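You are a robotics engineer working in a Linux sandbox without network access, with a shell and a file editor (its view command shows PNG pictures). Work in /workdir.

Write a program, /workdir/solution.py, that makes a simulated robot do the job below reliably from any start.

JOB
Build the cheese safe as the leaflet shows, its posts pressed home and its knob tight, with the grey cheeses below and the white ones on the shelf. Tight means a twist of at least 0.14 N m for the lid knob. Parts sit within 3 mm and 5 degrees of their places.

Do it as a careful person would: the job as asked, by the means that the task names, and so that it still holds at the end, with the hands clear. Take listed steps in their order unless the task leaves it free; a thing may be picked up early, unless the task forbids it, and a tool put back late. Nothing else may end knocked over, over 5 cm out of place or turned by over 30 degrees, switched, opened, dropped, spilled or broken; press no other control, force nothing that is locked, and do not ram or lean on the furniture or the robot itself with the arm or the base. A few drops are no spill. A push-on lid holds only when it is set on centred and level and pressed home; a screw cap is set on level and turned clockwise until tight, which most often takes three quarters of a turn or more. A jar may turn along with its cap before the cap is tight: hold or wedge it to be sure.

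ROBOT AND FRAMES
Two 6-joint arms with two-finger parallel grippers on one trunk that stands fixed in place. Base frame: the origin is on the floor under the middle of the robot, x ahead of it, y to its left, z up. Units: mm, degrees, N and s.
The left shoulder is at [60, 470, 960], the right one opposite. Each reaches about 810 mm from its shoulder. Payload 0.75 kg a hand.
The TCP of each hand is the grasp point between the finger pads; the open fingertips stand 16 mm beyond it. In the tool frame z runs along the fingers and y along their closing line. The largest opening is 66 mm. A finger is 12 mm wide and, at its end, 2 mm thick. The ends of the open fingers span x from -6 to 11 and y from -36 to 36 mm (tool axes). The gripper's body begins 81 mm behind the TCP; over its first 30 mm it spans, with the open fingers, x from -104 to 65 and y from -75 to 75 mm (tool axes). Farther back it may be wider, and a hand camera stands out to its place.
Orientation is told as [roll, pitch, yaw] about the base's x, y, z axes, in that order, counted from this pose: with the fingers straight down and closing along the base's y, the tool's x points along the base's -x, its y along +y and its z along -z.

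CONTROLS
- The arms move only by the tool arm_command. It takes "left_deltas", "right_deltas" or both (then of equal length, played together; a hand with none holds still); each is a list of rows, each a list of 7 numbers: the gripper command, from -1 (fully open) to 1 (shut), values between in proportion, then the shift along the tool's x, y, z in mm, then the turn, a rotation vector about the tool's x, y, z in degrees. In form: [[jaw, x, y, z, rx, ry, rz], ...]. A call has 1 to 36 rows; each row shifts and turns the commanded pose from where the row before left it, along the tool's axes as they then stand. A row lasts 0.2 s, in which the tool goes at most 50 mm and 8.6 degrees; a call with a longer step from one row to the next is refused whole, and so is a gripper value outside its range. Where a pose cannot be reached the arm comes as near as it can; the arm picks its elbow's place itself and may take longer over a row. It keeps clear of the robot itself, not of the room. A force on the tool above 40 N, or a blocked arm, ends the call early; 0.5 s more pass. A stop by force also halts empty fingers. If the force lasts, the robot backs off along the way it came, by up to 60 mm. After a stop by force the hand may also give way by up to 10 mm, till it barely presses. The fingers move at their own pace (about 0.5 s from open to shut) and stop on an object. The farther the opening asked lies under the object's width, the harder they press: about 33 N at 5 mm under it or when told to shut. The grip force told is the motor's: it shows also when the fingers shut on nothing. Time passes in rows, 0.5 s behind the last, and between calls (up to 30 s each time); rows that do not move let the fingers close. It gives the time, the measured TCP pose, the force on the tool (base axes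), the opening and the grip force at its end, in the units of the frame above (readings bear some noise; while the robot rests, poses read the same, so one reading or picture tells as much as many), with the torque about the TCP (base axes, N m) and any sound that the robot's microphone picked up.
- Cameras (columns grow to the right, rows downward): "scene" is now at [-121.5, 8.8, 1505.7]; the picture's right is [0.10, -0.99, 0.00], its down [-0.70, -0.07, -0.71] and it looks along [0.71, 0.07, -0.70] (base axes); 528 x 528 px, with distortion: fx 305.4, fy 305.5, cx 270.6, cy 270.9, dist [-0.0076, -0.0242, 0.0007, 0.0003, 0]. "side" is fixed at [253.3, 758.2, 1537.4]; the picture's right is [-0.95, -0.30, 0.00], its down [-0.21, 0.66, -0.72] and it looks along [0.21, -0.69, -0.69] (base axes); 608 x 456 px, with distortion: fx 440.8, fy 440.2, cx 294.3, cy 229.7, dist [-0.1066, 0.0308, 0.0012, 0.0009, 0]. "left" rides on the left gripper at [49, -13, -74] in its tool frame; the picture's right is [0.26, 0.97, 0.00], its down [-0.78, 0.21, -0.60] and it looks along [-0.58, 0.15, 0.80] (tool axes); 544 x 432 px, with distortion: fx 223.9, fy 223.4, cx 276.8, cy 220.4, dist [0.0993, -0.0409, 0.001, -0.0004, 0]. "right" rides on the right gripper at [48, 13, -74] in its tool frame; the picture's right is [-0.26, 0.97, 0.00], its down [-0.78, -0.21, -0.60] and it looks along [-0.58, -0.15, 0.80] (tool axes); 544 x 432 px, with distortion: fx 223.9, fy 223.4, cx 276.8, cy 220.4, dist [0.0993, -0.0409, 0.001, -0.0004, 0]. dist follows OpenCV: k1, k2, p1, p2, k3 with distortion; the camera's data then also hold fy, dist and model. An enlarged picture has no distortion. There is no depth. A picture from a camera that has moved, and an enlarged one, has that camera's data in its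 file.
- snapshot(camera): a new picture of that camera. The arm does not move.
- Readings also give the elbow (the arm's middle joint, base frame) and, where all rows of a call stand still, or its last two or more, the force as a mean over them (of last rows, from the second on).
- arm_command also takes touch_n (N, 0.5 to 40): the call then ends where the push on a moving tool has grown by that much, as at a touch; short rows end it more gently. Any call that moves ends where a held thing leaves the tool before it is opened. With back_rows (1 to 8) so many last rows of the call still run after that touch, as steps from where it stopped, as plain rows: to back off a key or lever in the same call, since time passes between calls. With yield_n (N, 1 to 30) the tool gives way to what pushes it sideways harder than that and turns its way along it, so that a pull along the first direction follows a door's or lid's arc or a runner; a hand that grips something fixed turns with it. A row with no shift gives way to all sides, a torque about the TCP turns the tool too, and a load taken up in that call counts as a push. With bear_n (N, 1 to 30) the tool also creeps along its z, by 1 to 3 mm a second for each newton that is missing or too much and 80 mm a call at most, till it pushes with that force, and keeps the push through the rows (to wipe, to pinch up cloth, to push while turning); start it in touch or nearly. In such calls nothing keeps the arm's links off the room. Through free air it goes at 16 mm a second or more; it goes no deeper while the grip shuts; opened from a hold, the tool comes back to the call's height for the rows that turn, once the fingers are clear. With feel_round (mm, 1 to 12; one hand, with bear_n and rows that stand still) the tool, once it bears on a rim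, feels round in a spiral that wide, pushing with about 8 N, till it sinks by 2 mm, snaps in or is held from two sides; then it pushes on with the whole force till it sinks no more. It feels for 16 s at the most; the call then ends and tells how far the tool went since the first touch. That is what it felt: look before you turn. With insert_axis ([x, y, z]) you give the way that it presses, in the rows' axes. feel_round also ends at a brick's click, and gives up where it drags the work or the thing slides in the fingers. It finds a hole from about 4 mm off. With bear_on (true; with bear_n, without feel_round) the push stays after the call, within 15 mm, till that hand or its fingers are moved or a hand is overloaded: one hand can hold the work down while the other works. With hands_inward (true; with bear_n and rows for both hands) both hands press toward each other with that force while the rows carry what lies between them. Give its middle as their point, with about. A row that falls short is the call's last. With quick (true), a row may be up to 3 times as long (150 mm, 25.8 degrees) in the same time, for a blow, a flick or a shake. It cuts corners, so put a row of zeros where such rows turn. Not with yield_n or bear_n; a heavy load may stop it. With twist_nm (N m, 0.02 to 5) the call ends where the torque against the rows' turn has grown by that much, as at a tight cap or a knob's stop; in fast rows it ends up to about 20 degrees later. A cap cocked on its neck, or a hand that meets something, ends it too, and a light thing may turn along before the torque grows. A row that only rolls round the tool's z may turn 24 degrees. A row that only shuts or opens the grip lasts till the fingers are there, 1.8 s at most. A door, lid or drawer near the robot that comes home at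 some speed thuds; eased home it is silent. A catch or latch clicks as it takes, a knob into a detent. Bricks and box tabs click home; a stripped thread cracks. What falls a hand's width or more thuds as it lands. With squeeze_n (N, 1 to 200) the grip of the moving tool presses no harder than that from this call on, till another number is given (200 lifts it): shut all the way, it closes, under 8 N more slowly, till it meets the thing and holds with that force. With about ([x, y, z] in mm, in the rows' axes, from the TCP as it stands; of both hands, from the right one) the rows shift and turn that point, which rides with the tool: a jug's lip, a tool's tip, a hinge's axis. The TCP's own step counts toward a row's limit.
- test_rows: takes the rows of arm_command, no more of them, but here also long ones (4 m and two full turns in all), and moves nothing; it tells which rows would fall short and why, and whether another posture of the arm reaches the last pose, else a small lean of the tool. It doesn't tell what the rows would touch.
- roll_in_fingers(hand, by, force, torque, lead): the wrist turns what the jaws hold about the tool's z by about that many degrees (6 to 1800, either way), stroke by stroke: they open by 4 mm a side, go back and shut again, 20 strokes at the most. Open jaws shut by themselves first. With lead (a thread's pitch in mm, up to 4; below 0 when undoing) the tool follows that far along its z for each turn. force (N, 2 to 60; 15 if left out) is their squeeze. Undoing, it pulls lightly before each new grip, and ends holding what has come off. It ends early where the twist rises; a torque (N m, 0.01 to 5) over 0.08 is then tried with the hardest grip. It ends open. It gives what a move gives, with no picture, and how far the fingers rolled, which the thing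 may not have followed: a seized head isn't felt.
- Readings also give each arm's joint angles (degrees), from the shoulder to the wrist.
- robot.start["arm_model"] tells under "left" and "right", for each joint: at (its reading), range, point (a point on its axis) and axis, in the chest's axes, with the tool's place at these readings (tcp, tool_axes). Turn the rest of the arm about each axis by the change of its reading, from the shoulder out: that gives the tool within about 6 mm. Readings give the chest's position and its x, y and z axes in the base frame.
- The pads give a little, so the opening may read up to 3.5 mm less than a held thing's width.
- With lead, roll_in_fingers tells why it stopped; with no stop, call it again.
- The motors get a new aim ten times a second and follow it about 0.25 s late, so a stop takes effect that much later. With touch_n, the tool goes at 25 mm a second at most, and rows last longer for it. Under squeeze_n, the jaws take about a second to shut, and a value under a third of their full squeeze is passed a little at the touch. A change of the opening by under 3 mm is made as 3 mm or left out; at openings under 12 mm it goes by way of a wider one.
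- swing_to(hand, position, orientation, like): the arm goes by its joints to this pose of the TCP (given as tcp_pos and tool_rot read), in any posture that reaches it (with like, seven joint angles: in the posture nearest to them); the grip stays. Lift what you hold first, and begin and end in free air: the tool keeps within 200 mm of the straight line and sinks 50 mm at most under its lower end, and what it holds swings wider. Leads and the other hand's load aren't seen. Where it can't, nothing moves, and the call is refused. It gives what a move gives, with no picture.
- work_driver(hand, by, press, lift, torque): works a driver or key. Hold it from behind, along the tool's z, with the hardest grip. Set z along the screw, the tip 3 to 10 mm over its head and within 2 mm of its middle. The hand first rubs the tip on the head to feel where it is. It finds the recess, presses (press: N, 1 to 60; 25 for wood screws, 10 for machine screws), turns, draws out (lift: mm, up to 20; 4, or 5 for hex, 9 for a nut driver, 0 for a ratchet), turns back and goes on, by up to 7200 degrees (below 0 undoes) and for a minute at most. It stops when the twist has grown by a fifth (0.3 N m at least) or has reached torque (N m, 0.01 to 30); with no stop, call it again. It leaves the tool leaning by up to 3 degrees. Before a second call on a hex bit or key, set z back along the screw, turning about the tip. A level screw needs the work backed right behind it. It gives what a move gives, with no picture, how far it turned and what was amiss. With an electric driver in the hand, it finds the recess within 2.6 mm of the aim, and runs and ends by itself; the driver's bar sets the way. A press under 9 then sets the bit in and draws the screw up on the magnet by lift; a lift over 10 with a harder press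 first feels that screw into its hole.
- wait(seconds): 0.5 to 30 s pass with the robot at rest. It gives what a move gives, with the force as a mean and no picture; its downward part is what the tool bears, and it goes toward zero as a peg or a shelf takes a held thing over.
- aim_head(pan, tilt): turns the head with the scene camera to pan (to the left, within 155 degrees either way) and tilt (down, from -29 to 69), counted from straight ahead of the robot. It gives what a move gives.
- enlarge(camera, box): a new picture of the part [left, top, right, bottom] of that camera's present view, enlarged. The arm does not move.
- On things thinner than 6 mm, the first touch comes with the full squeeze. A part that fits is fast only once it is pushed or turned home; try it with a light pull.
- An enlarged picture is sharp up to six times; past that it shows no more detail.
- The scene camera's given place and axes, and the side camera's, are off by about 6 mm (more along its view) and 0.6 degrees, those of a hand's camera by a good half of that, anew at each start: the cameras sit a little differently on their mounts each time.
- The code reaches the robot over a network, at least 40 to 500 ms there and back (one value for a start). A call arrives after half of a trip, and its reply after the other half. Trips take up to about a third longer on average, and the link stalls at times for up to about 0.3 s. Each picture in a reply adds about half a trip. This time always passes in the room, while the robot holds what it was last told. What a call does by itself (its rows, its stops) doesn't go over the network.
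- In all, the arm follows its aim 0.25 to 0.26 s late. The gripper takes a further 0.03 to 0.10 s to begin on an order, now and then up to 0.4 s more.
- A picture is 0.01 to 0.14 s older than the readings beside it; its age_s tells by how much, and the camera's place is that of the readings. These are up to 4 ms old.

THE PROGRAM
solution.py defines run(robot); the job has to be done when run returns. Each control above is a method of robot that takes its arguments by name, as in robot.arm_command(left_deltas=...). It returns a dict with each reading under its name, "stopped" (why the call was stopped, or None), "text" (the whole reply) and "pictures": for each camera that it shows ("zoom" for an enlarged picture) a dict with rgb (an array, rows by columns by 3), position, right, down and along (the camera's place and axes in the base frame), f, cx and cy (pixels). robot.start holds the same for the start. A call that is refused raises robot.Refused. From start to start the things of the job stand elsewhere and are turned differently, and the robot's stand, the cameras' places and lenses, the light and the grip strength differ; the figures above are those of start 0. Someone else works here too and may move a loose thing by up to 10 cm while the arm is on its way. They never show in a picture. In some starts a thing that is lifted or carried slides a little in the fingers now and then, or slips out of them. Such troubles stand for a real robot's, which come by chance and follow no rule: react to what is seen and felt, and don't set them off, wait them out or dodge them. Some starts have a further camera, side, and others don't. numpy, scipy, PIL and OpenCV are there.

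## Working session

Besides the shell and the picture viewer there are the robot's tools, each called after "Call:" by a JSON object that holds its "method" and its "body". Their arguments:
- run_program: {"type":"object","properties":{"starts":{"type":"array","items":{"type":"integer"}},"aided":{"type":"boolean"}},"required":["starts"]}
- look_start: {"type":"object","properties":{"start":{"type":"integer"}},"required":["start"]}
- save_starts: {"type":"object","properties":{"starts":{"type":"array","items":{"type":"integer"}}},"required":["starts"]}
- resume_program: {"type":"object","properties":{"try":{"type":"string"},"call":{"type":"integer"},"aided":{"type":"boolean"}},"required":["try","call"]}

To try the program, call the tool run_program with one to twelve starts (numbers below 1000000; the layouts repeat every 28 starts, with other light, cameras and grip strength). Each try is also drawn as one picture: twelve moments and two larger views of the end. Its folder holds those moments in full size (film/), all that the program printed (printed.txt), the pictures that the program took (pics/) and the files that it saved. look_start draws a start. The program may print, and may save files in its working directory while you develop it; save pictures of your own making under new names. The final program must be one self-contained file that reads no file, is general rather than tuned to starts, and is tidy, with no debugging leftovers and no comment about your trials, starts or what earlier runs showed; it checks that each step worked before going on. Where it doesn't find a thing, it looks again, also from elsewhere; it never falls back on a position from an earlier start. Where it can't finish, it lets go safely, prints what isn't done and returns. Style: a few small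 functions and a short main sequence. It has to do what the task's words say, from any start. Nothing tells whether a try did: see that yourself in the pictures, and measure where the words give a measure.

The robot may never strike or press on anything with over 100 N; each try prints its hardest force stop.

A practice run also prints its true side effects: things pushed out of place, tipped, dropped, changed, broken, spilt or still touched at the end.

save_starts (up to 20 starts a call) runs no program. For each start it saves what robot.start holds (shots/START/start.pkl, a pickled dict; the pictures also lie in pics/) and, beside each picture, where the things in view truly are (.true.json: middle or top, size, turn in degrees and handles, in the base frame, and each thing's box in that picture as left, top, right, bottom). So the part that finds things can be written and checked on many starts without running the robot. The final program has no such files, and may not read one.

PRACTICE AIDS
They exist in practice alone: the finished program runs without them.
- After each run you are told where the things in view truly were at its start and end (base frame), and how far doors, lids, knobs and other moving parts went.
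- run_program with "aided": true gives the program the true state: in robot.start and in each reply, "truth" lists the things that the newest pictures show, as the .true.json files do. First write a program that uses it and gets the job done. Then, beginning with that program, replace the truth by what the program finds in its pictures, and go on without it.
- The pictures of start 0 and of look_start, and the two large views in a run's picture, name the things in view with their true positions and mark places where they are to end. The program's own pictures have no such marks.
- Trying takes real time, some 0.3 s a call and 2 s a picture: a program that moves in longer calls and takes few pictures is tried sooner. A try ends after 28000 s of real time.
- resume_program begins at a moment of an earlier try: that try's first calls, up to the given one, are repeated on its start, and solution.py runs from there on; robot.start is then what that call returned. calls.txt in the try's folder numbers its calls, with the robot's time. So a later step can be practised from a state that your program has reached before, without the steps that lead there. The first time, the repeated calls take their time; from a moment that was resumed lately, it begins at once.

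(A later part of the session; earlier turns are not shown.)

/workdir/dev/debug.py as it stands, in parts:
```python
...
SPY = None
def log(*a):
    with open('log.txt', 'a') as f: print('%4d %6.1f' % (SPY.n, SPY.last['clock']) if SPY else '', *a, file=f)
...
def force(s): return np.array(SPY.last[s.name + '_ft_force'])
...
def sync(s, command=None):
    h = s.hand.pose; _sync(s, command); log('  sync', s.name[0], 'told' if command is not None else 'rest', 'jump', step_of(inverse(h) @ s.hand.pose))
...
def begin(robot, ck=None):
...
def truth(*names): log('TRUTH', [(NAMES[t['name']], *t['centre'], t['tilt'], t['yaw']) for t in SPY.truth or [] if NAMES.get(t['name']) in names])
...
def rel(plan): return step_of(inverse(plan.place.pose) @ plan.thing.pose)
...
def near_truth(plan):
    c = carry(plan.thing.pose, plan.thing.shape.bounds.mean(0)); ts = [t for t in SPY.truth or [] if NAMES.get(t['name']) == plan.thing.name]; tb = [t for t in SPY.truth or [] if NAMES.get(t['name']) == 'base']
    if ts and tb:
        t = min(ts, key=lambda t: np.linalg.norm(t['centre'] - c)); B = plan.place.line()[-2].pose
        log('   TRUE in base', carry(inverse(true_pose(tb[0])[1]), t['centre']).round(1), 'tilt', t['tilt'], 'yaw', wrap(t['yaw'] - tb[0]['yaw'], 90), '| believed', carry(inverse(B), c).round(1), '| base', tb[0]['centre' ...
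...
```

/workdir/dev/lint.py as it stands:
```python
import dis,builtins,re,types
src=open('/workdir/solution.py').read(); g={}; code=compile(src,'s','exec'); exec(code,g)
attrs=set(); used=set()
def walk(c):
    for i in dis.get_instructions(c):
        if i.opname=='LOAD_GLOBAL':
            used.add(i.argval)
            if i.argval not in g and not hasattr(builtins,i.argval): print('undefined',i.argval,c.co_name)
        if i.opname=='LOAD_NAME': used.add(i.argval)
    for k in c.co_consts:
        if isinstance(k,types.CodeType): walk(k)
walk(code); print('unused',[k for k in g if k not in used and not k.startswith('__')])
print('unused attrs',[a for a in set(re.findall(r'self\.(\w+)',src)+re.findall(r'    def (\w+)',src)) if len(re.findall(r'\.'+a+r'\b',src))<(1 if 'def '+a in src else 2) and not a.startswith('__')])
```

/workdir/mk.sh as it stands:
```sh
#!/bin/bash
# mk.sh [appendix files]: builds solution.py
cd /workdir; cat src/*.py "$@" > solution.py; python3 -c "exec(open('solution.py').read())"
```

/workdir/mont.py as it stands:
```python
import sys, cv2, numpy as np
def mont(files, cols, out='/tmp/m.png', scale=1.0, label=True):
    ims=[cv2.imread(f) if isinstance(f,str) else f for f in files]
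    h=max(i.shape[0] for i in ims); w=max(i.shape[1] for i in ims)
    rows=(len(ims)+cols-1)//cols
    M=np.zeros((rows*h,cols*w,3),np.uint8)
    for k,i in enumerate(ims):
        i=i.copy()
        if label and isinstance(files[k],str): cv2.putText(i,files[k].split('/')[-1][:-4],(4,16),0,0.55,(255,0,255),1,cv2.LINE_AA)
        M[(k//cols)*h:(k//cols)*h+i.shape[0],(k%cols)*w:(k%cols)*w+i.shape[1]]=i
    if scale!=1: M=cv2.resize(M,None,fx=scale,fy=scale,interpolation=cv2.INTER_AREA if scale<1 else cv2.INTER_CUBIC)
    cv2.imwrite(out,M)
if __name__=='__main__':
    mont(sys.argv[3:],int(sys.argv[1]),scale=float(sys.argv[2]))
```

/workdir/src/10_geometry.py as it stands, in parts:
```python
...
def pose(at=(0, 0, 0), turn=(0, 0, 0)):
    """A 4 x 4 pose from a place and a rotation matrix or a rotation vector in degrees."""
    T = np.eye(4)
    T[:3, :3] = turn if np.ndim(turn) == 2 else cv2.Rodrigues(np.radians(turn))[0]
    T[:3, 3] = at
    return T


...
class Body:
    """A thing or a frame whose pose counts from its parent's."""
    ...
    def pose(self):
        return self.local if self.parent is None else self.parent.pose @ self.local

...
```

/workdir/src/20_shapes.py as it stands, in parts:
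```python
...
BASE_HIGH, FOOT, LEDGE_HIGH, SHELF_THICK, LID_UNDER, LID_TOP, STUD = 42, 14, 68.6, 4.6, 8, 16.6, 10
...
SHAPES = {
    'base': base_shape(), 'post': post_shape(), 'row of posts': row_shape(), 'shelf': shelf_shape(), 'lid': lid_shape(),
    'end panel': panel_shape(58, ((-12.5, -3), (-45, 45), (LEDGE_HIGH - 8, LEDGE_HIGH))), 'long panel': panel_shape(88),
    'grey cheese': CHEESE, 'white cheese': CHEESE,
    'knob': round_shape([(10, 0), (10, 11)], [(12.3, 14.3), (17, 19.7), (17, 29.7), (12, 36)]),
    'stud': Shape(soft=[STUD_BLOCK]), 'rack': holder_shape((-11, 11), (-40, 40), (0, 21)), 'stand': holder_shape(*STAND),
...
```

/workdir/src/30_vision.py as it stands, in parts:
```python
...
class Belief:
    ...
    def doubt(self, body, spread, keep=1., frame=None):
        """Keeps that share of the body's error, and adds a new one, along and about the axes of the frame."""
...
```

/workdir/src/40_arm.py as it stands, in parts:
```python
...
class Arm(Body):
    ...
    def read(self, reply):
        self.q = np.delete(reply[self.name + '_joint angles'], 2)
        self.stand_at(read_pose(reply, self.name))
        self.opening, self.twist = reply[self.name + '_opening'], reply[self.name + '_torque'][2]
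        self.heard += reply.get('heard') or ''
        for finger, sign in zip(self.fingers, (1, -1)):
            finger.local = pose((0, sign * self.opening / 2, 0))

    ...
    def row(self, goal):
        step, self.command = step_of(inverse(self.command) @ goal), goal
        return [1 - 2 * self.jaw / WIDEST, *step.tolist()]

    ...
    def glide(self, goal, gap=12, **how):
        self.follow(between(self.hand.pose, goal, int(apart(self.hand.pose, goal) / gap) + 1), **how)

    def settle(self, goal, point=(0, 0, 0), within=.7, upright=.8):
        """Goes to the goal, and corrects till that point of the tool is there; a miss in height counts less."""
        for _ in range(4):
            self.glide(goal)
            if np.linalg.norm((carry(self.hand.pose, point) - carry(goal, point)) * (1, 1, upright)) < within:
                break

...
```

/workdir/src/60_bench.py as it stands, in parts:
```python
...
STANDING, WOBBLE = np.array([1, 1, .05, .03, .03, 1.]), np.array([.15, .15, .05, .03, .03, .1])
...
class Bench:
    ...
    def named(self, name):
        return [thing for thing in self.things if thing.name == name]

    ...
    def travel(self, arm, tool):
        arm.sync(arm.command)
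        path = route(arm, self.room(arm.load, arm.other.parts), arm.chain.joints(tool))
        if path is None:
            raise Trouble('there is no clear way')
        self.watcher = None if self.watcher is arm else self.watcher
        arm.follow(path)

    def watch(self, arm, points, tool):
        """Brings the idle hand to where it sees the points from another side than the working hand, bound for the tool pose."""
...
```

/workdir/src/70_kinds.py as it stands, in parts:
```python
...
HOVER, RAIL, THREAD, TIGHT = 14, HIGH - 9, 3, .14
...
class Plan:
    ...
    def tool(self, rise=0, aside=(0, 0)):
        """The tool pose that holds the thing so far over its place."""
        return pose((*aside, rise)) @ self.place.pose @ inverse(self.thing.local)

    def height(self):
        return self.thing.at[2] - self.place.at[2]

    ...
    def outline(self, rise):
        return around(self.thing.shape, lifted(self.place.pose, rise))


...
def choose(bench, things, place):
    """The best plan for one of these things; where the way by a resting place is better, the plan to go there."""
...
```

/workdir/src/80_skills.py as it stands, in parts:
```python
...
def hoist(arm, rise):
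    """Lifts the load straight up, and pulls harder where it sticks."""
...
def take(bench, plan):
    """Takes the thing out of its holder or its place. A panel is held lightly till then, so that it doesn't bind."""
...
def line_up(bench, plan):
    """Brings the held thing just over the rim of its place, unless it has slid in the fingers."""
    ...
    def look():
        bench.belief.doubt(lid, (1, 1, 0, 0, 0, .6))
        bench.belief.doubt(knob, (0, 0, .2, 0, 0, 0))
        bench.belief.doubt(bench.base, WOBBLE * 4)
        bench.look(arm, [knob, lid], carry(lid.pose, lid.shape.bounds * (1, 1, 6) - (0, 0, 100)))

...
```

```bash
cd /workdir; cat src/80_skills.py
```

```text
# ---------------------------------------------------------------- taking and leaving things

def grasp(bench, plan):
    arm, thing, kind = plan.arm, plan.thing, plan.kind
    arm.jaw = kind.opening
    bench.travel(arm, thing.pose @ plan.pick @ plan.entry)
    bench.look(arm, [thing], loose=thing)
    arm.glide(thing.pose @ plan.pick @ between(plan.entry, np.eye(4), 2)[0])
    bench.look(arm, [thing], loose=thing)
    arm.settle(thing.pose @ plan.pick, within=1.3)
    bench.look(arm, [thing])
    arm.grip(0, squeeze_n=kind.guide or kind.squeeze)
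    if not .9 * kind.width - 2.5 < arm.opening < kind.width + 6:
        bench.miss(thing)


def hoist(arm, rise):
    """Lifts the load straight up, and pulls harder where it sticks."""
    goal = lifted(arm.hand.pose, rise)
    for pull in (0, 4, 8, 12):
        arm.glide(goal, push=(0, 0, pull), free=False)
        if arm.hand.at[2] > goal[2, 3] - 6:
            return
    raise Trouble(f'the {arm.load.name} sticks')


def take(bench, plan):
    """Takes the thing out of its holder or its place. A panel is held lightly till then, so that it doesn't bind."""
    arm, thing, kind = plan.arm, plan.thing, plan.kind
    bench.park(arm.other)
    bench.shunned.append(plan.chosen)
    grasp(bench, plan)
    bench.shunned.pop()
    rise = max(kind.out, plan.rim + HOVER - plan.height() if plan.astray() < 15 else 0)
    arm.load, arm.heard, bench.plan = thing, '', plan
    bench.hand_over(thing, arm.hand, (1.2, 1.2, 1.2, 1.5, 1.5, 1.5), inverse(plan.grip))
    hoist(arm, rise)
    if kind.guide:
        arm.grip(0, squeeze_n=kind.squeeze)
    bench.look(arm, [thing], around(thing.shape, thing.pose))


def line_up(bench, plan):
    """Brings the held thing just over the rim of its place, unless it has slid in the fingers."""
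    arm, rise = plan.arm, plan.rim + 8
    for _ in range(5):
        bench.look(arm, [bench.base] * (plan.final and len(bench.mounted) < 5) + [plan.thing], plan.outline(rise))
        if plan.slid() or plan.height() < plan.rim + 8 and plan.astray() < 1.6:
            break
        rise = plan.rim + (4 if plan.astray() < 5 else 8)
        arm.settle(plan.tool(rise), plan.thing.local[:3, 3], upright=.3)


def sink(bench, plan, rise):
    """Lowers the held thing to that height; while it sticks, it circles under a light push. Tells whether it got there."""
    arm = plan.arm
    arm.glide(plan.tool(rise), gap=5, free=False)
    for radius in (0, 1, 1.8, 2.6, 3.5):
        if radius:
            circle = [plan.tool(plan.height(), aside) for aside in ring(radius, 0, count=12)[:, :2]]
            arm.follow(circle + [plan.tool(rise)], push=(0, 0, -2), free=False)
        bench.belief.doubt(bench.base, WOBBLE * 3)
        bench.look(arm, [plan.thing], plan.outline(rise))
        if lean_of(plan.thing.pose) > 6:
            return False
        if plan.height() < max(rise, plan.slide) + (3.5 if plan.rim else 11):
            return True
    return False


def lower(bench, plan):
    """Leads the held thing past the rim and down to its seat; tells whether it got there."""
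    for rise in plan.rim - np.array([7, 20, 50, 90]):
        if rise > plan.slide + 4:
            if not sink(bench, plan, rise):
                return False
            if plan.kind.guide and plan.height() < plan.rim - 12:
                plan.arm.grip(0, squeeze_n=plan.kind.guide)
    for _ in range(3):
        seated = sink(bench, plan, plan.slide - 1)
        if not seated or plan.astray() < 1.6 or plan.kind.guide:
            break
    return seated


def put_in(bench, plan):
    arm, tries = plan.arm, 2
    while tries > 0:
        if plan.slid():
            plan.adapt(bench)
        bench.travel(arm, plan.tool(plan.rim + HOVER))
        bench.watch(arm, plan.outline(plan.rim), plan.tool(plan.slide))
        line_up(bench, plan)
        if plan.slid():
            tries -= .5
        elif lower(bench, plan):
            return
        else:
            tries -= 1
            hoist(arm, plan.rim + HOVER - plan.height())
            arm.grip(0, squeeze_n=plan.kind.squeeze)
    raise Trouble(f'the {plan.thing.name} does not go in')


def press_home(plan):
    """Pushes the post down harder and harder till it snaps in; a fresh grip frees it where it binds."""
    arm = plan.arm
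    for _ in range(3):
        with suppress(Trouble):
            for force in range(10, 41, 6):
                if 'snap' not in arm.heard:
                    arm.follow([plan.tool(-1)] * 3, push=(0, 0, -force), free=False)
        arm.follow([arm.hand.pose] * 2, free=False)
        if 'snap' in arm.heard:
            return
        arm.grip(plan.kind.release)
        arm.settle(plan.tool(1))
        arm.grip(0)
    raise Trouble('the post does not snap in')


def leave(bench, plan):
    """Lets go, draws back and looks how the thing sits."""
    arm, thing = plan.arm, plan.thing
    arm.load = bench.plan = None
    bench.hand_over(thing, plan.place.parent, plan.kind.play, plan.place.local)
    arm.grip(plan.kind.release)
    arm.glide(arm.hand.pose @ plan.exit, free=False)
    bench.belief.doubt(bench.base, WOBBLE * 3)
    bench.look(arm, [thing], plan.outline(0))


def sits(thing, place, within):
    off = thing.centre - place.centre
    return np.linalg.norm(off[:2]) < within and abs(off[2]) < 3.2 and lean_of(thing.pose) < 4


def mount(bench, place):
    """Brings a part to its place, by way of a resting place if need be, and sets it anew if it sits badly."""
    for within in (2, 2, 2.2, 2.5, 2.8):
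        spare = [thing for thing in bench.named(place.name) if thing not in bench.mounted.values()]
        begun = [thing for thing in spare if thing.parent is not bench.table]
        if not bench.plan and place.name != 'post' and begun and sits(begun[0], place, within):
            bench.mounted[place] = begun[0]
        if place in bench.mounted:
            return
        if not bench.plan:
            take(bench, choose(bench, begun or spare, place))
        plan = bench.plan
        put_in(bench, plan)
        if place.name == 'post' and plan.final:
            press_home(plan)
            bench.mounted[place] = plan.thing
        leave(bench, plan)
    raise Trouble(f'the {place.name} does not sit well')


def free_run(bench, arm, step, going):
    """How far the load goes up or down, step by step and within reach, while its gap to the other things is such."""
    room, skin, rise = bench.room(arm.load), carry(arm.load.pose, np.vstack(list(arm.load.shape.skins()))), 0
    while going(room.gap(skin + (0, 0, rise))) and arm.chain.spare(lifted(arm.hand.pose, rise + step)) > 3:
        rise += step
    return rise


def withdraw(bench, arm):
    """Lifts a held thing clear of the others, or draws the open hand back from them."""
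    room, tool = bench.room(), arm.hand.pose
    if arm.load:
        hoist(arm, free_run(bench, arm, 4, lambda gap: gap < 12))
    elif room.clearance(arm.chain, arm.joints, arm.opening) < 30:
        arm.grip(min(max(arm.jaw, arm.opening + 10), WIDEST))
        free = station_cost(arm, room, tool, arm.jaw, 0)[1]
        arm.glide(backed(tool, 50) if free is None else free, free=False)


def recover(bench):
    """Frees the hands, finds again what has moved or slipped, and puts back what can't be brought to its place."""
    plan, hints = bench.plan, []
    if plan:
        plan.troubles += 1
        plan.arm.grip(0, squeeze_n=plan.kind.squeeze)
        if plan.arm.opening < .55 * plan.kind.width:
            give_up(bench, plan)
        elif plan.troubles > 4:
            set_down(bench, plan)
        hints = [plan.origin.pose] + [lifted(plan.place.pose, rise) for rise in np.arange(0, plan.rim + 1, 14)]
    for arm in bench.arms:
        withdraw(bench, arm)
    while bench.lost:
        bench.park(*bench.arms)
        relocate(bench, bench.lost[0], [bench.lost[0].pose] + hints * (plan is not None and plan.thing is bench.lost[0]))
        bench.lost.pop(0)
    if bench.plan and plan.troubles > 1:
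        put_back(bench, plan)


def give_up(bench, plan):
    """The thing is no longer in the hand, and has to be found again."""
    plan.thing.put(plan.thing.pose, bench.table)
    plan.arm.load = bench.plan = None
    bench.lost.append(plan.thing)


def put_back(bench, plan):
    bench.shunned.append(plan.chosen)
    plan.turn_back()
    put_in(bench, plan)
    leave(bench, plan)


def set_down(bench, plan):
    """Lowers the held thing onto whatever is under it, and lets go."""
    arm = plan.arm
    with suppress(Trouble):
        arm.glide(lifted(arm.hand.pose, free_run(bench, arm, -2, lambda gap: gap > 2)), gap=5, free=False)
    give_up(bench, plan)
    arm.grip(plan.kind.release)


def persist(bench, step, *details, tries=10):
    """Does a step; when something goes wrong, sets things right and takes it up again."""
    bench.shunned = []
    for attempt in range(tries):
        try:
            if attempt:
                recover(bench)
            return step(bench, *details)
        except Trouble:
            if attempt == tries - 1:
                raise


def handy_pose(bench, home):
    """The pose near its home, clear of the other things, at which the base has the long panels' places best in reach."""
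    base, stand = bench.base, Room(bench.named('stand'))
    room = Room([thing for thing in bench.things if base not in thing.line() and thing.name != 'stand'])
    tools = [spin(turn) @ grip_at((0, 0, POST_HIGH + HOVER + RAIL), 90, 60, 180, 7) for turn in (180, 0)]

    def worth(T):
        spare = max(min(arm.chain.spare(T @ pose((x, 0, 0)) @ tool) for arm, tool, x in zip(bench.arms, tools, sides))
                    for sides in ((POST_X, -POST_X), (-POST_X, POST_X)))
        return min(spare, 22) - np.sqrt(apart(T, base.pose))

    def clear(T):
        feet, body = CORNERS - (0, 0, BASE_HIGH), next(base.shape.skins())
        return stand.gap(carry(T, feet)) > FOOT + 3 and room.gap(carry(T, body)) > 14

    shifts = [shift for radius in (30, 35, 39, 43) for shift in ring(radius, base.at[2] - home[2, 3]) if shift[0] < 0]
    poses = [pose(shift) @ home @ spin(turn) for shift, turn in product(shifts, range(-16, 17, 2))]
    return next(T for T in sorted(poses + [base.pose], key=worth, reverse=True) if apart(T, base.pose) < 1 or clear(T))


def drag(bench, goal):
    """Both hands, on the near posts, lead the base to that pose; the head then looks where it has got."""
    base, before = bench.base, [arm.hand.pose for arm in bench.arms]
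    moves = [T @ inverse(base.pose) for T in between(base.pose, goal, 10)]
    drive({arm: arm.commands([move @ T for move in moves], 2.5 * unit((moves[-1] @ T - T)[:3, 3]))
           for arm, T in zip(bench.arms, before)})
    old, new = (np.array([complex(*T[:2, 3]) for T in hands]) for hands in (before, [arm.hand.pose for arm in bench.arms]))
    turn = np.angle(np.diff(new) / np.diff(old))[0]
    shift = new.mean() - old.mean() * np.exp(1j * turn)
    base.put(spin(np.degrees(turn), (shift.real, shift.imag, 0)) @ base.pose, bench.table)
    bench.belief.doubt(base, STANDING * 2)
    bench.match([bench.view(carry(base.pose, base.shape.bounds * 1.3))], [base] + bench.named('post'))


def draw_near(bench, home):
    """Draws the base nearer and turns it a little, so that its far side comes within reach."""
    base, goal = bench.base, handy_pose(bench, home)
    posts = sorted(sorted(bench.named('post'), key=lambda post: post.at[0])[:2], key=lambda post: -post.at[1])
    plans = [Plan(bench, post, Body('post', post.shape, goal @ post.local), POST_FOOT, [arm])
             for arm, post in zip(bench.arms, posts)]
    if apart(base.pose, goal) < 10 or not all(plan.arm for plan in plans):
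        return
    bench.park(*[arm for arm in bench.arms if arm is bench.watcher])
    for plan in plans:
        grasp(bench, plan)
    for _ in range(3):
        if apart(base.pose, goal) > 5:
            drag(bench, goal)
    for plan in plans:
        plan.arm.grip(POST_FOOT.opening)
    for plan in plans:
        plan.arm.glide(plan.arm.hand.pose @ plan.exit, free=False)
        bench.belief.doubt(base, WOBBLE * 3)
        bench.look(plan.arm)


def knob_grip(at, heading, tilt):
    return grip_at(at + (0, 0, 25), heading, tilt, 0)


def longest_stroke(bench, knob):
    """The arm, its tilt, and its first and last heading for the longest clockwise stroke about the knob."""
    room, best = bench.room(knob), (0,)
    for arm, tilt in product(bench.arms, (44, 50, 56)):
        first = 150
        for heading in range(150, -151, -5):
            q, cost = strain(arm.chain, knob_grip(knob.at, heading, tilt))
            if cost > .4 or room.clearance(arm.chain, q, WIDEST) < 10:
                first = heading - 5
            elif first - heading > best[0]:
                best = first - heading, arm, tilt, (first + heading) / 2
    if best[0] < 30:
        raise Trouble('the knob is out of reach')
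    span, arm, tilt, middle = best
    return arm, tilt, middle + min(span, 100) / 2, middle - min(span, 100) / 2


def is_tight(twists):
    """The readings hold some 0.05 N m of the joints' friction, so the last ones have to lie well over the mark."""
    return any(min(twists[-count:]) > TIGHT + margin for count, margin in ((2, .12), (4, .07), (8, .04)))


def tighten(bench):
    """Turns the knob stroke by stroke till it is tight, and keeps the lid in the middle as it goes."""
    (knob,), (lid,), kind = bench.named('knob'), bench.named('lid'), KINDS['knob']
    arm, tilt, first, last = longest_stroke(bench, knob)
    twists = [0]

    def look():
        bench.belief.doubt(lid, (1, 1, 0, 0, 0, .6))
        bench.belief.doubt(knob, (0, 0, .2, 0, 0, 0))
        bench.belief.doubt(bench.base, WOBBLE * 4)
        bench.look(arm, [knob, lid], carry(lid.pose, lid.shape.bounds * (1, 1, 6) - (0, 0, 100)))

    bench.park(arm.other)
    arm.jaw = kind.opening
    bench.travel(arm, backed(knob_grip(knob.at, first, tilt), 40))
    for _ in range(int(2000 / (first - last))):
        look()
        arm.settle(knob_grip(knob.at, first, tilt), within=1.2)
        arm.grip(0, squeeze_n=kind.squeeze)
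        heading, middle = first, np.r_[bench.base.at[:2], knob.at[2]]
        while heading > last and not is_tight(twists):
            heading = max(heading - (10 if max(twists[-3:]) < .11 else 2.5), last)
            arm.glide(knob_grip(middle, heading, tilt), push=(0, 0, -2), free=False)
            twists.append(arm.twist)
        if is_tight(twists):
            break
        arm.grip(kind.opening)
        arm.follow([knob_grip(knob.at, heading, tilt) for heading in np.linspace(last, first, 10)])
    for _ in range(3):
        look()
        aside = (bench.base.at - lid.at) * (1, 1, 0)
        if np.linalg.norm(aside) < 1.5:
            break
        arm.glide(pose(aside) @ arm.hand.pose, push=1.5 * unit(aside), free=False)
    arm.grip(kind.opening)
    arm.glide(backed(arm.hand.pose, 50))
    if not is_tight(twists):
        raise Trouble('the knob does not get tight')
```

```bash
cd /workdir; cat dev/lg.sh; grep -n "CHECKPOINT" runs/024_start76/log.txt | tail -4; W=170 dev/lg.sh 024_start76 893 1010 'sync|fit' | head -90
```

```text
#!/bin/bash
# lg.sh run from to [grep -v pattern]
awk -v a=$2 -v b=$3 '$1>=a && $1<=b' /workdir/runs/$1/log.txt | sed -e 's/\[ */[/g; s/ *\]/]/g; s/  */ /g; s/np.float64//g' | cut -d' ' -f2,4- | egrep -v "${4:-XXXX}" | cut -c1-${W:-200}
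983: 674 1154.1 CHECKPOINT 12 call 674
1069: 733 1249.0 CHECKPOINT 13 call 733
1191: 824 1388.6 CHECKPOINT 14 call 824
1286: 893 1483.2 CHECKPOINT 15 call 893
893 LEFT lid [0.32 -0.37 -0.21 -0.26 0.63 -0.2] sits True
893 TRUE in base [0. 0. 135.] tilt 0 yaw 0.0 | believed [0.5 -0.3 138.8] | base [516.0, 28.0, 805.0] -90.0 [513.1 27.4 825.]
893 STATE offs [-0.43 0.23 -0.11 0.87 1.62 -3.03] [1.14 -0.05 0.53 -2.12 -0.81 0.29] cam [3.78 0.37 2.65 -0.06 -0.14 0.16] [-0.41 0.83 1.1 0.07 0.35 -0.09] eye [1.9 1.83 
893 CHECKPOINT 15 call 893
893 STEP 16 knob
893 > choose
893 PLAN knob right final cost 1.2 grip [-4.28 2.47 25.79] tilt 44 roll 180 head -28 30 spare 148 38 slide 0
896 move l 19 at [410.9 688.8 1136.1] err [0.31 -0.25 0.9] [0.11 -0.08 0.13] F [0.2 0.3 -2.2] op 65.8 
896 > grasp
900 move r 41 at [574.5 -310.3 874.5] err [0.76 -0.66 -3.5] [0.13 0.34 0.19] F [1.3 1.9 0.7] op 52.0 
902 move r 3 at [582.4 -311.5 846.7] err [2.42 1.37 3.48] [0.35 -0.64 0.07] F [-2.1 -1.1 1.3] op 52.0 
904 move r 4 at [587.6 -313.8 810.2] err [1.49 2.29 1.66] [0. -0.17 0.13] F [-2.3 -1.2 1.] op 52.0 
905 move r 1 at [588.9 -314.6 817.5] err [2.73 1.52 8.94] [0.54 -0.82 0.29] F [3.1 0.8 -1.8] op 52.0 
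906 move r 1 at [586.5 -317. 809.6] err [0.33 -0.88 1.04] [-0.16 -0.18 0.] F [0.3 -0.9 1.] op 52.0 
909 move r 3 at [586.5 -315.9 847.5] err [1.21 0.76 8.24] [0.74 -0.83 -0.37] F [-0.3 0.3 -1.7] op 32.8 {'push': (0, 0, 0), 'free': False}
911 > put_in
913 move r 29 at [508.5 25.7 1014.7] err [-2.09 0.27 0.88] [0.1 0.1 0.26] F [0.8 0.5 0.8] op 32.8 
915 move l 17 at [512.2 239.8 1083.2] err [-1.53 0.02 -0.05] [0.03 -0.12 -0.22] F [0.7 1.6 0.] op 65.8 
915 > line_up
919 move r 1 at [509.1 23.5 1016.1] err [-1.01 -1.49 10.18] [0.25 -0.37 -0.22] F [3.2 5.5 0.3] op 32.8 
920 move r 1 at [508.1 24.7 1000.] err [-1.92 -0.2 -5.92] [-0.09 0.72 0.01] F [-1.4 -1.7 -0.6] op 32.8 
921 move r 1 at [510.6 24.8 1004.1] err [0.5 -0.15 -1.86] [-0.18 0.09 -0.13] F [-1.9 -1.5 -0.9] op 32.8 
922 move r 1 at [510.2 24.2 1009.7] err [0.14 -0.77 3.75] [0.1 -0.1 -0.11] F [2.2 2.5 -1.2] op 32.8 
926 move r 1 at [510.5 25.1 1003.6] err [0.45 -0.03 -2.25] [0.25 0.11 -0.15] F [-3. -4.7 -1.5] op 32.8 
927 move r 1 at [510.9 24.3 1005.] err [0.82 -0.85 -0.93] [-0.18 0.1 -0.31] F [-2.9 -4.5 -1.5] op 32.8 
928 move r 1 at [510. 24.7 1011.7] err [-0.08 -0.47 5.77] [0.19 -0.26 0.02] F [4.9 5.7 0.4] op 32.8 
929 move r 1 at [508.3 25.3 998.3] err [-1.76 0.14 -7.57] [-0.38 0.45 0.02] F [-3.9 -5.4 -0.3] op 32.8 
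933 move r 1 at [510.1 24.6 1011.] err [0.04 -0.44 5.14] [0.26 -0.44 0.28] F [4.1 5.1 0.7] op 32.8 
934 move r 1 at [510.4 25.8 1007.3] err [0.39 0.7 1.37] [0.27 -0.45 0.] F [-2.1 -2.5 -1.4] op 32.8 
935 move r 1 at [510. 26.2 1004.3] err [0.03 1.16 -1.55] [-0.04 -0.05 0.02] F [-2.2 -2.6 -1.4] op 32.8 
936 move r 1 at [509.1 25.4 1008.1] err [-0.92 0.3 2.22] [-0.1 0.04 0.29] F [3.9 4.8 -0.1] op 32.8 
940 move r 1 at [508.3 26.3 1007.9] err [-1.48 1.37 1.94] [-0.09 0.1 0.1] F [2.7 5.4 0.3] op 32.8 
941 move r 1 at [511. 23.7 1008.7] err [1.24 -1.28 2.74] [0.14 -0. -0.15] F [3.6 4.9 0.1] op 32.8 
942 move r 1 at [510.8 23.5 1002.7] err [1.07 -1.46 -3.29] [-0.17 0.07 0.18] F [0.4 1. 0.1] op 32.8 
943 move r 1 at [509.8 24.1 1003.8] err [0.08 -0.84 -2.13] [-0.36 -0.17 -0.09] F [-2. -4.1 -1.5] op 32.8 
947 move r 1 at [509.5 25.7 1006.4] err [-0.13 0.68 0.45] [-0. 0.06 -0.07] F [-0.6 -2.1 -0.7] op 32.8 
948 move r 1 at [508.9 24.9 1007.6] err [-0.73 -0.13 1.64] [0.13 0.13 -0.03] F [4.1 5.2 0.7] op 32.8 
949 move r 1 at [509.2 24.6 1002.6] err [-0.46 -0.42 -3.39] [-0.22 0.3 0.18] F [-1.7 -1.9 -0.4] op 32.8 
950 move r 1 at [510.3 24. 1007.5] err [0.6 -1.01 1.56] [-0.13 -0.01 -0.21] F [0.2 0.4 -2.1] op 32.8 
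950 REL None () [-0.77 -1.02 12.55 -0.07 0.11 -0.21]
950 TRUE in base [1. -4. 176.] tilt 1 yaw 34.0 | believed [0.5 -1.2 172.6] | base [516.0, 28.0, 805.0] -90.0 [513.1 27.3 824.7]
950 > sink
951 move r 3 at [509.6 24.7 997.6] err [-0.06 -0.28 3.64] [0.25 -0.24 0.11] F [-1.9 -3.3 3.6] op 32.8 {'free': False}
954 REL True ((-1.0),) [-1.36 -2.01 2.85 0.41 0.72 -0.01]
954 TRUE in base [1. -4. 166.] tilt 1 yaw 34.0 | believed [1. -2.2 163.] | base [516.0, 28.0, 805.0] -90.0 [513.1 27.4 824.7]
954 > sink
955 move r 2 at [510.4 25.1 997.9] err [0.9 0.2 3.68] [-0.03 -0.42 -0.01] F [4.5 3.9 1.6] op 32.8 {'free': False}
958 REL True ((-1.0),) [-0.15 -2.57 2.83 -0.19 -0.31 0.26]
958 TRUE in base [1. -3. 166.] tilt 1 yaw 35.0 | believed [1.6 -1.7 163.1] | base [516.0, 28.0, 805.0] -90.0 [513. 27.5 824.8]
958 > sink
959 move r 1 at [510.2 25.3 997.8] err [1.05 0.46 3.33] [0.28 -0.56 0.09] F [0.5 0.7 5.2] op 32.8 {'free': False}
962 REL True ((-1.0),) [-0.23 -2.48 3.08 -0.14 -0.66 0.12]
962 TRUE in base [1. -3. 166.] tilt 1 yaw 34.0 | believed [1.3 -1.8 163.5] | base [516.0, 28.0, 805.0] -90.0 [513. 27.5 824.7]
962 > leave
964 move r 5 at [480.9 8. 1036.] err [2.11 -0.45 2.61] [0.2 -0.62 0.08] F [3. 4.1 0.1] op 43.7 {'free': False}
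967 TROUBLE the knob is not where it was @ miss<look<leave<mount
967 > withdraw
967 > withdraw
969 move l 17 at [412.2 690.1 1136.7] err [1.58 1. 1.59] [0.05 -0.3 0.03] F [0.6 -0.1 -0.2] op 65.8 
972 move r 39 at [409. -689.6 1136.5] err [-1.65 -0.5 1.32] [-0.46 -0.21 0.25] F [2.5 -1.9 1.1] op 43.7 
976 > find
976 FOUND knob None [[525.0, -30.0, 983.0]]
979 move l 27 at [400.3 330.1 1074.4] err [0.31 0.05 1.59] [-0.07 -0.15 -0.01] F [2.4 -1. 0.5] op 65.8 
980 > find
980 FOUND knob None [[525.0, -30.0, 983.0]]
982 move l 13 at [500. 259.6 1072.9] err [-0.02 -0.42 0.13] [-0.27 -0.14 -0.29] F [-2.8 2.8 -1.] op 65.8 
983 > find
983 FOUND knob None [[525.0, -30.0, 983.0]]
985 move l 12 at [417.5 67.8 1074.7] err [-2.52 -2.24 1.91] [-0.2 0.13 -0.04] F [-3.2 3.2 -2.4] op 65.8 
986 > find
986 FOUND knob None [[525.0, -30.0, 983.0]]
989 move l 39 at [411.2 689.4 1134.6] err [0.56 0.27 -0.58] [-0.15 0.18 -0.33] F [1.9 1.1 1.5] op 65.8 
992 move r 27 at [400.1 -329. 1073.6] err [0.11 0.99 0.83] [-0.09 -0.08 -0.08] F [0.6 0.4 0.5] op 43.7 
993 > find
993 FOUND knob None [[525.0, -30.0, 983.0]]
995 move r 13 at [498.9 -261.2 1072.3] err [-1.09 -1.15 -0.52] [-0.17 -0.05 -0.09] F [-3.2 -1.4 -1.6] op 43.7 
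996 > find
996 FOUND knob None [[525.0, -30.0, 983.0]]
998 move r 12 at [419.1 -69.7 1073.1] err [-0.93 0.3 0.29] [-0.14 0.21 -0.03] F [-3.6 -3.4 -2.2] op 43.7 
999 > find
999 FOUND knob None [[525.0, -30.0, 983.0]]
1696.6 r told jump [0.05 -3.72 0.46 0.17 0.06 0.03]
1706.9 r 39 at [411.5 -688.5 1137.1] err [0.87 0.6 1.94] [-0.18 -0.26 0.13] F [1.4 -0.8 1.9] op 43.7 
1706.9 the knob is nowhere to be seen @ relocate<recover<_run_code<_run_module_as_main
1706.9 withdraw
1706.9 withdraw
1706.9 find
1706.9 ['s903'] | | chi 0
1706.9 ['s903'] | | chi 0
1706.9 ['s903'] | | chi 0
```

```bash
cd /workdir; W=230 dev/lg.sh 024_start76 900 954 'sync|move' | head -70; ls runs/024_start76/ov | sed -n '/^09[0-5]/p' | tr '\n' ' '
```

```text
901 fit ['r221'] knob:27/1.00 | hand(1.0,0.0) | chi 0
903 fit ['r221'] knob:34/1.00 | hand(0.7,0.0) | chi 0
907 fit ['r221'] knob:46/1.00 | | chi 1
911 fit ['r221'] | | chi 0
911 fit ['s1804'] | | chi 0
911 fit ['r221', 's1804'] knob:51/0.80 | knob(1.0,1.1) | chi 1
911 > put_in
915 > line_up
918 fit ['r221'] lid:136/0.96 | hand(0.7,0.4) | chi 1
918 fit ['s1806'] lid:131/0.88 post:23/0.96 post:37/0.92 long :62/0.97 | | chi 1
918 fit ['l571'] lid:109/0.83 post:18/0.61 | hand(1.2,0.8) | chi 20
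918 fit ['r221', 's1806', 'l571'] knob:95/0.79 | hand(2.1,0.7) knob(2.1,0.7) | chi 12
918 fit ['r221', 's1806', 'l571'] knob:96/0.80 | hand(1.5,0.5) knob(2.6,1.3) | chi 6
918 fit ['r221', 's1806', 'l571'] knob:95/0.80 | hand(1.4,0.5) knob(2.7,2.1) | chi 4
925 fit ['r221'] lid:143/0.94 | | chi 1
925 fit ['s1806'] lid:135/0.90 post:29/0.97 post:42/0.90 long :63/0.98 | | chi 1
925 fit ['l571'] lid:120/0.83 post:25/0.76 | hand(0.6,0.1) | chi 3
925 fit ['r221', 's1806', 'l571'] knob:93/0.84 | knob(0.6,1.3) | chi 2
932 fit ['r221'] lid:133/0.97 | | chi 1
932 fit ['s1806'] lid:117/0.86 post:28/0.86 post:44/0.91 long :59/0.90 | | chi 0
932 fit ['l571'] lid:114/0.89 post:27/0.74 | | chi 1
932 fit ['r221', 's1806', 'l571'] knob:97/0.71 | hand(0.6,0.2) knob(0.7,1.4) | chi 3
932 fit ['r221', 's1806', 'l571'] knob:96/0.74 | knob(1.1,2.7) | chi 2
932 fit ['r221', 's1806', 'l571'] knob:99/0.75 | knob(0.9,1.8) | chi 2
939 fit ['r221'] lid:140/0.95 | | chi 1
939 fit ['s1806'] lid:130/0.90 post:29/0.90 post:43/0.93 long :63/0.95 | | chi 0
939 fit ['l571'] lid:120/0.80 post:26/0.77 | | chi 2
939 fit ['r221', 's1806', 'l571'] knob:92/0.84 | knob(0.3,0.7) | chi 1
946 fit ['r221'] lid:140/0.95 | | chi 1
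946 fit ['s1806'] lid:127/0.87 post:29/0.86 post:44/0.89 long :60/0.95 | | chi 0
946 fit ['l571'] lid:119/0.79 post:25/0.76 | | chi 2
946 fit ['r221', 's1806', 'l571'] knob:93/0.82 | knob(0.2,0.5) | chi 1
950 REL None () [-0.77 -1.02 12.55 -0.07 0.11 -0.21]
950 TRUE in base [1. -4. 176.] tilt 1 yaw 34.0 | believed [0.5 -1.2 172.6] | base [516.0, 28.0, 805.0] -90.0 [513.1 27.3 824.7]
950 > sink
954 fit ['r221'] lid:133/0.98 | | chi 0
954 fit ['s1806'] lid:113/0.88 post:55/0.76 post:56/0.93 long :63/0.97 | | chi 0
954 fit ['l571'] lid:131/0.83 post:34/0.76 end p:6/0.67 | | chi 4
954 fit ['r221', 's1806', 'l571'] knob:85/0.88 | knob(0.5,1.2) | chi 1
954 REL True ((-1.0),) [-1.36 -2.01 2.85 0.41 0.72 -0.01]
954 TRUE in base [1. -4. 166.] tilt 1 yaw 34.0 | believed [1. -2.2 163.] | base [516.0, 28.0, 805.0] -90.0 [513.1 27.4 824.7]
954 > sink
0901.jpg 0903.jpg 0907.jpg 0910.jpg 0911.jpg 0916.jpg 0917.jpg 0918.jpg 0923.jpg 0924.jpg 0925.jpg 0930.jpg 0931.jpg 0932.jpg 0937.jpg 0938.jpg 0939.jpg 0944.jpg 0945.jpg 0946.jpg 0952.jpg 0953.jpg 0954.jpg 0956.jpg 0957.jpg 0958.jpg 
```

```bash
cd /workdir/runs/024_start76/ov; python3 /workdir/mont.py 3 0.55 0910.jpg 0911.jpg 0907.jpg 0944.jpg 0945.jpg 0946.jpg
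```

```text
(no output)
```

View /tmp/m.png

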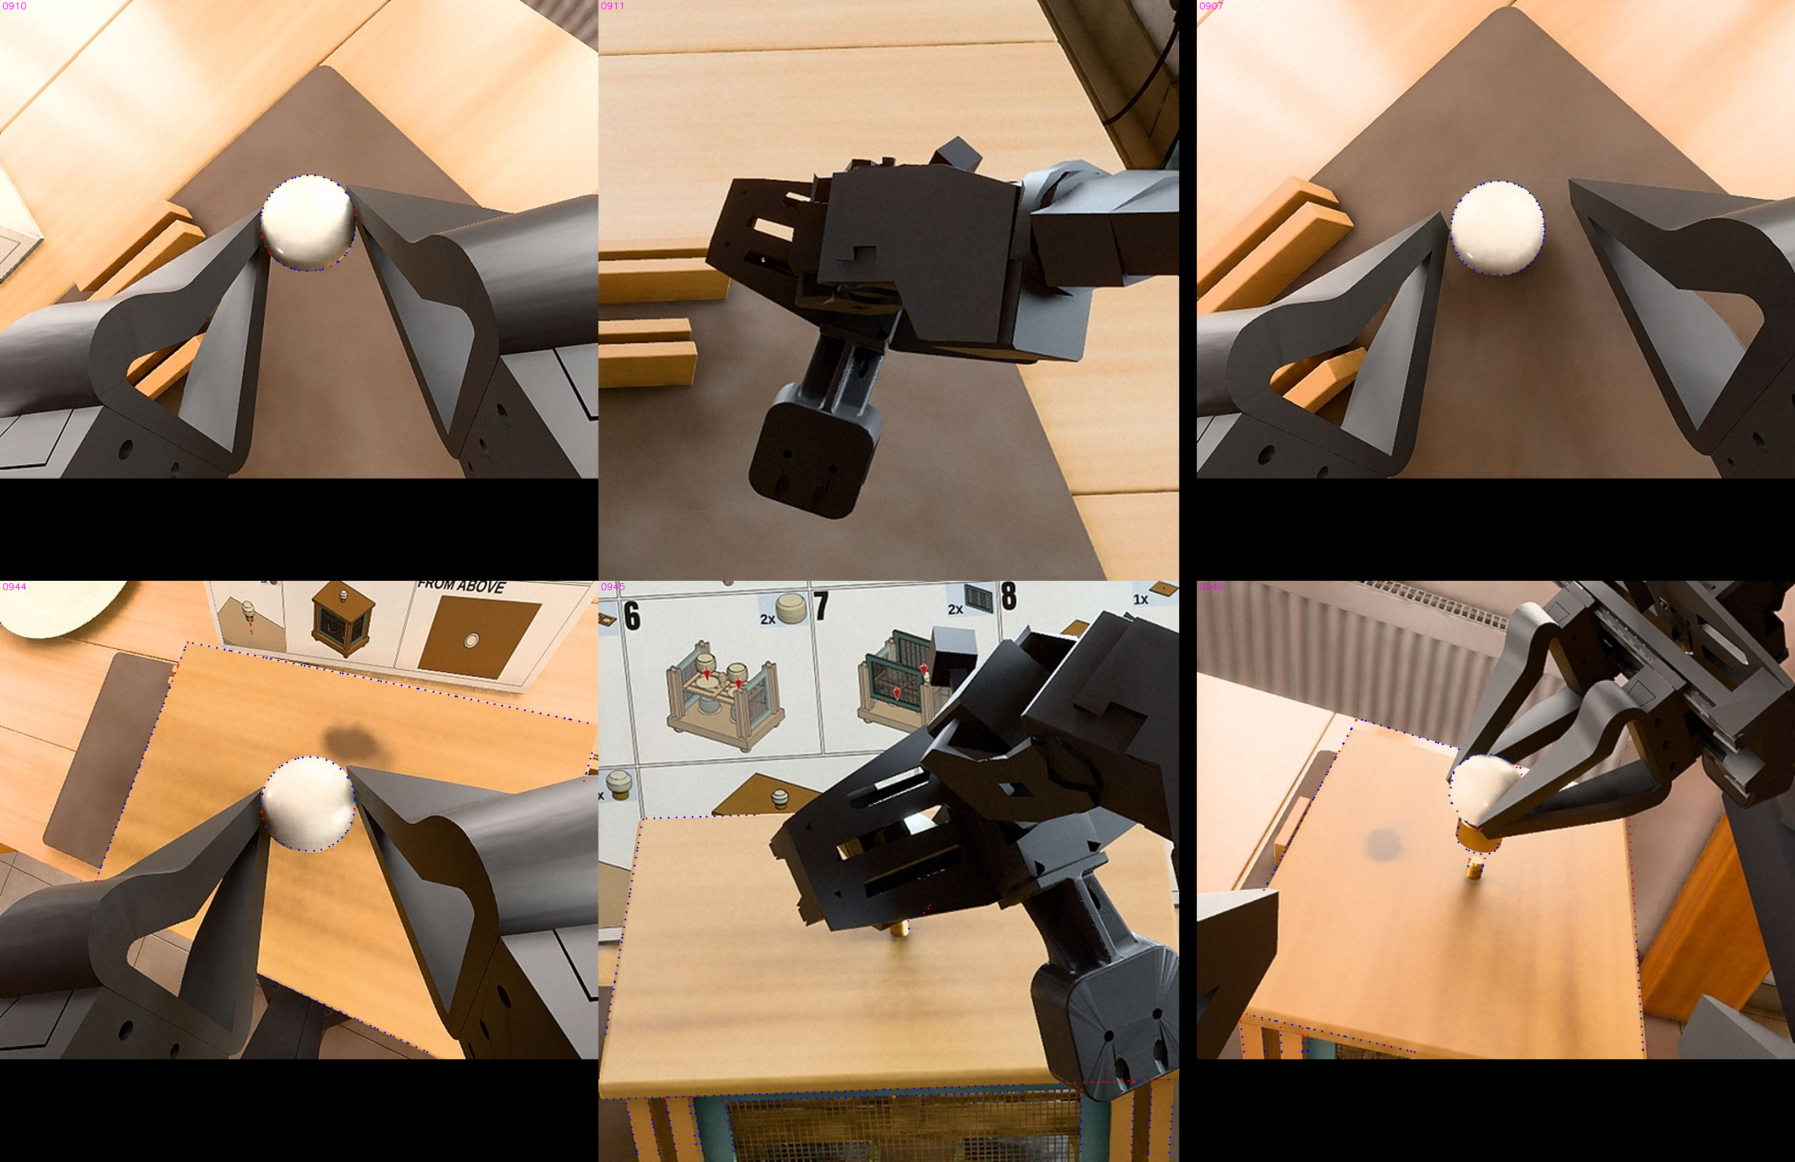

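```bash
cd /workdir; cat > dev/exp_knob.py <<'EOF'
def run(robot):
    bench = begin(robot, '/workdir/runs/024_start76/ck/15.pkl')
    try:
        (lid,) = bench.named('lid')
        place = Body('knob', SHAPES['knob'], pose((0, 0, LID_TOP + THREAD)), lid)
        plan = choose(bench, bench.named('knob'), place)
        take(bench, plan); arm = plan.arm
        bench.travel(arm, plan.tool(plan.rim + HOVER))
        bench.watch(arm, plan.outline(plan.rim), plan.tool(plan.slide))
        line_up(bench, plan)
        for aside, bear in (((0, 0), 4), ((0, 3), 4), ((3, 3), 4), ((-3, 3), 4), ((0, -1.5), 8), ((0, 7), 8), ((2, 0), 2)):
            log('TRY', aside, bear)
            arm.settle(plan.tool(plan.rim + 4, aside), plan.thing.local[:3, 3], upright=.3)
            arm.glide(plan.tool(0, aside), gap=5, free=False)
            bench.look(arm, [plan.thing], plan.outline(0)); log('BEFORE', rel(plan)); near_truth(plan); truth('lid')
            if plan.height() > 1.5:
                t = SPY.last['clock']
                r = SPY.arm_command(**{arm.name + '_deltas': [arm.row(arm.command)] * 2}, bear_n=bear, feel_round=6, insert_axis=(arm.command[:3, :3].T @ (0, 0, -1)).tolist())
                arm.read(r); log('FELT', SPY.last['clock'] - t, force(arm), rel(plan))
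                arm.sync()
                bench.belief.doubt(lid, (1, 1, 0, 0, 0, .6)); bench.belief.doubt(bench.base, WOBBLE * 3)
                bench.look(arm, [plan.thing], plan.outline(0)); log('AFTER', rel(plan)); near_truth(plan); truth('lid')
            hoist(arm, plan.rim + 10 - plan.height())
    except Exception as e:
        log('CRASH', traceback.format_exc()); print(repr(e)[:80])
EOF
./mk.sh dev/debug.py dev/exp_knob.py; python3 dev/lint.py
```

```text
unused ['run', 'LOG', 'report', 'save', 'finish']
unused attrs ['part', 'wrapper', 'clear', 'call', 'worth']
```

Call:
{"method": "resume_program", "body": {"try": "024_start76", "call": 893, "aided": true}}

```text
start 76: the program ran to its end; ended at 1741 s after 142 calls; force stops 0; side effects: safe knob is still touched; picture: runs/025_start76/film.png
truly, at the start (base frame, mm): cheese safe base middle [560.0, 30.0, 805.0], turned -90.0 degrees; end panel middle [596.0, 250.0, 848.0], turned -90.0 degrees; long panel middle [665.0, 280.0, 848.0], turned -90.0 degrees; end panel middle [596.0, -190.0, 848.0], turned -90.0 degrees; long panel middle [665.0, -220.0, 848.0], turned -90.0 degrees; slatted shelf middle [475.0, 395.0, 805.0], turned 0.0 degrees; grey goat cheese middle [510.0, 200.0, 800.0], turned -90.0 degrees; grey goat cheese middle [352.0, 299.0, 794.0], turned 97.0 degrees; white goat cheese middle [438.0, 199.0, 800.0], turned -105.0 degrees; white goat cheese middle [502.0, 272.0, 800.0], turned 12.0 degrees; cheese safe lid middle [445.0, -359.0, 797.0], turned -97.0 degrees; corner post middle [405.0, 120.0, 857.0], turned 180.0 degrees; corner post middle [405.0, 60.0, 857.0], turned 180.0 degrees; corner post middle [405.0, 0.0, 857.0], turned 180.0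 degrees; corner post middle [405.0, -60.0, 857.0], turned 180.0 degrees; lid knob middle [593.0, -318.0, 802.0], turned -114.0 degrees
truly, at the end (base frame, mm): cheese safe base middle [514.0, 26.0, 805.0], turned -90.0 degrees; end panel middle [515.0, 116.0, 890.0], turned 0.0 degrees; long panel middle [579.0, 26.0, 890.0], turned -90.0 degrees; end panel middle [515.0, -65.0, 890.0], turned -180.0 degrees; long panel middle [450.0, 26.0, 890.0], turned -90.0 degrees; slatted shelf middle [513.0, 27.0, 915.0], turned -90.0 degrees; grey goat cheese middle [514.0, 71.0, 842.0], turned 1.0 degrees; grey goat cheese middle [513.0, -20.0, 842.0], turned -50.0 degrees; white goat cheese middle [513.0, 72.0, 915.0], turned -95.0 degrees; white goat cheese middle [512.0, -18.0, 915.0], turned 3.0 degrees; cheese safe lid middle [515.0, 25.0, 961.0], turned -90.0 degrees; corner post middle [579.0, 121.0, 883.0], turned -90.0 degrees; corner post middle [449.0, 121.0, 883.0], turned 179.0 degrees; corner post middle [449.0, -69.0, 883.0], turned 90.0 degrees; corner post middle [579.0, -69.0, 883.0], turned 90.0 degrees; lid knob middle [517.0, 27.0, 1007.0], turned -53.0 degrees
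```

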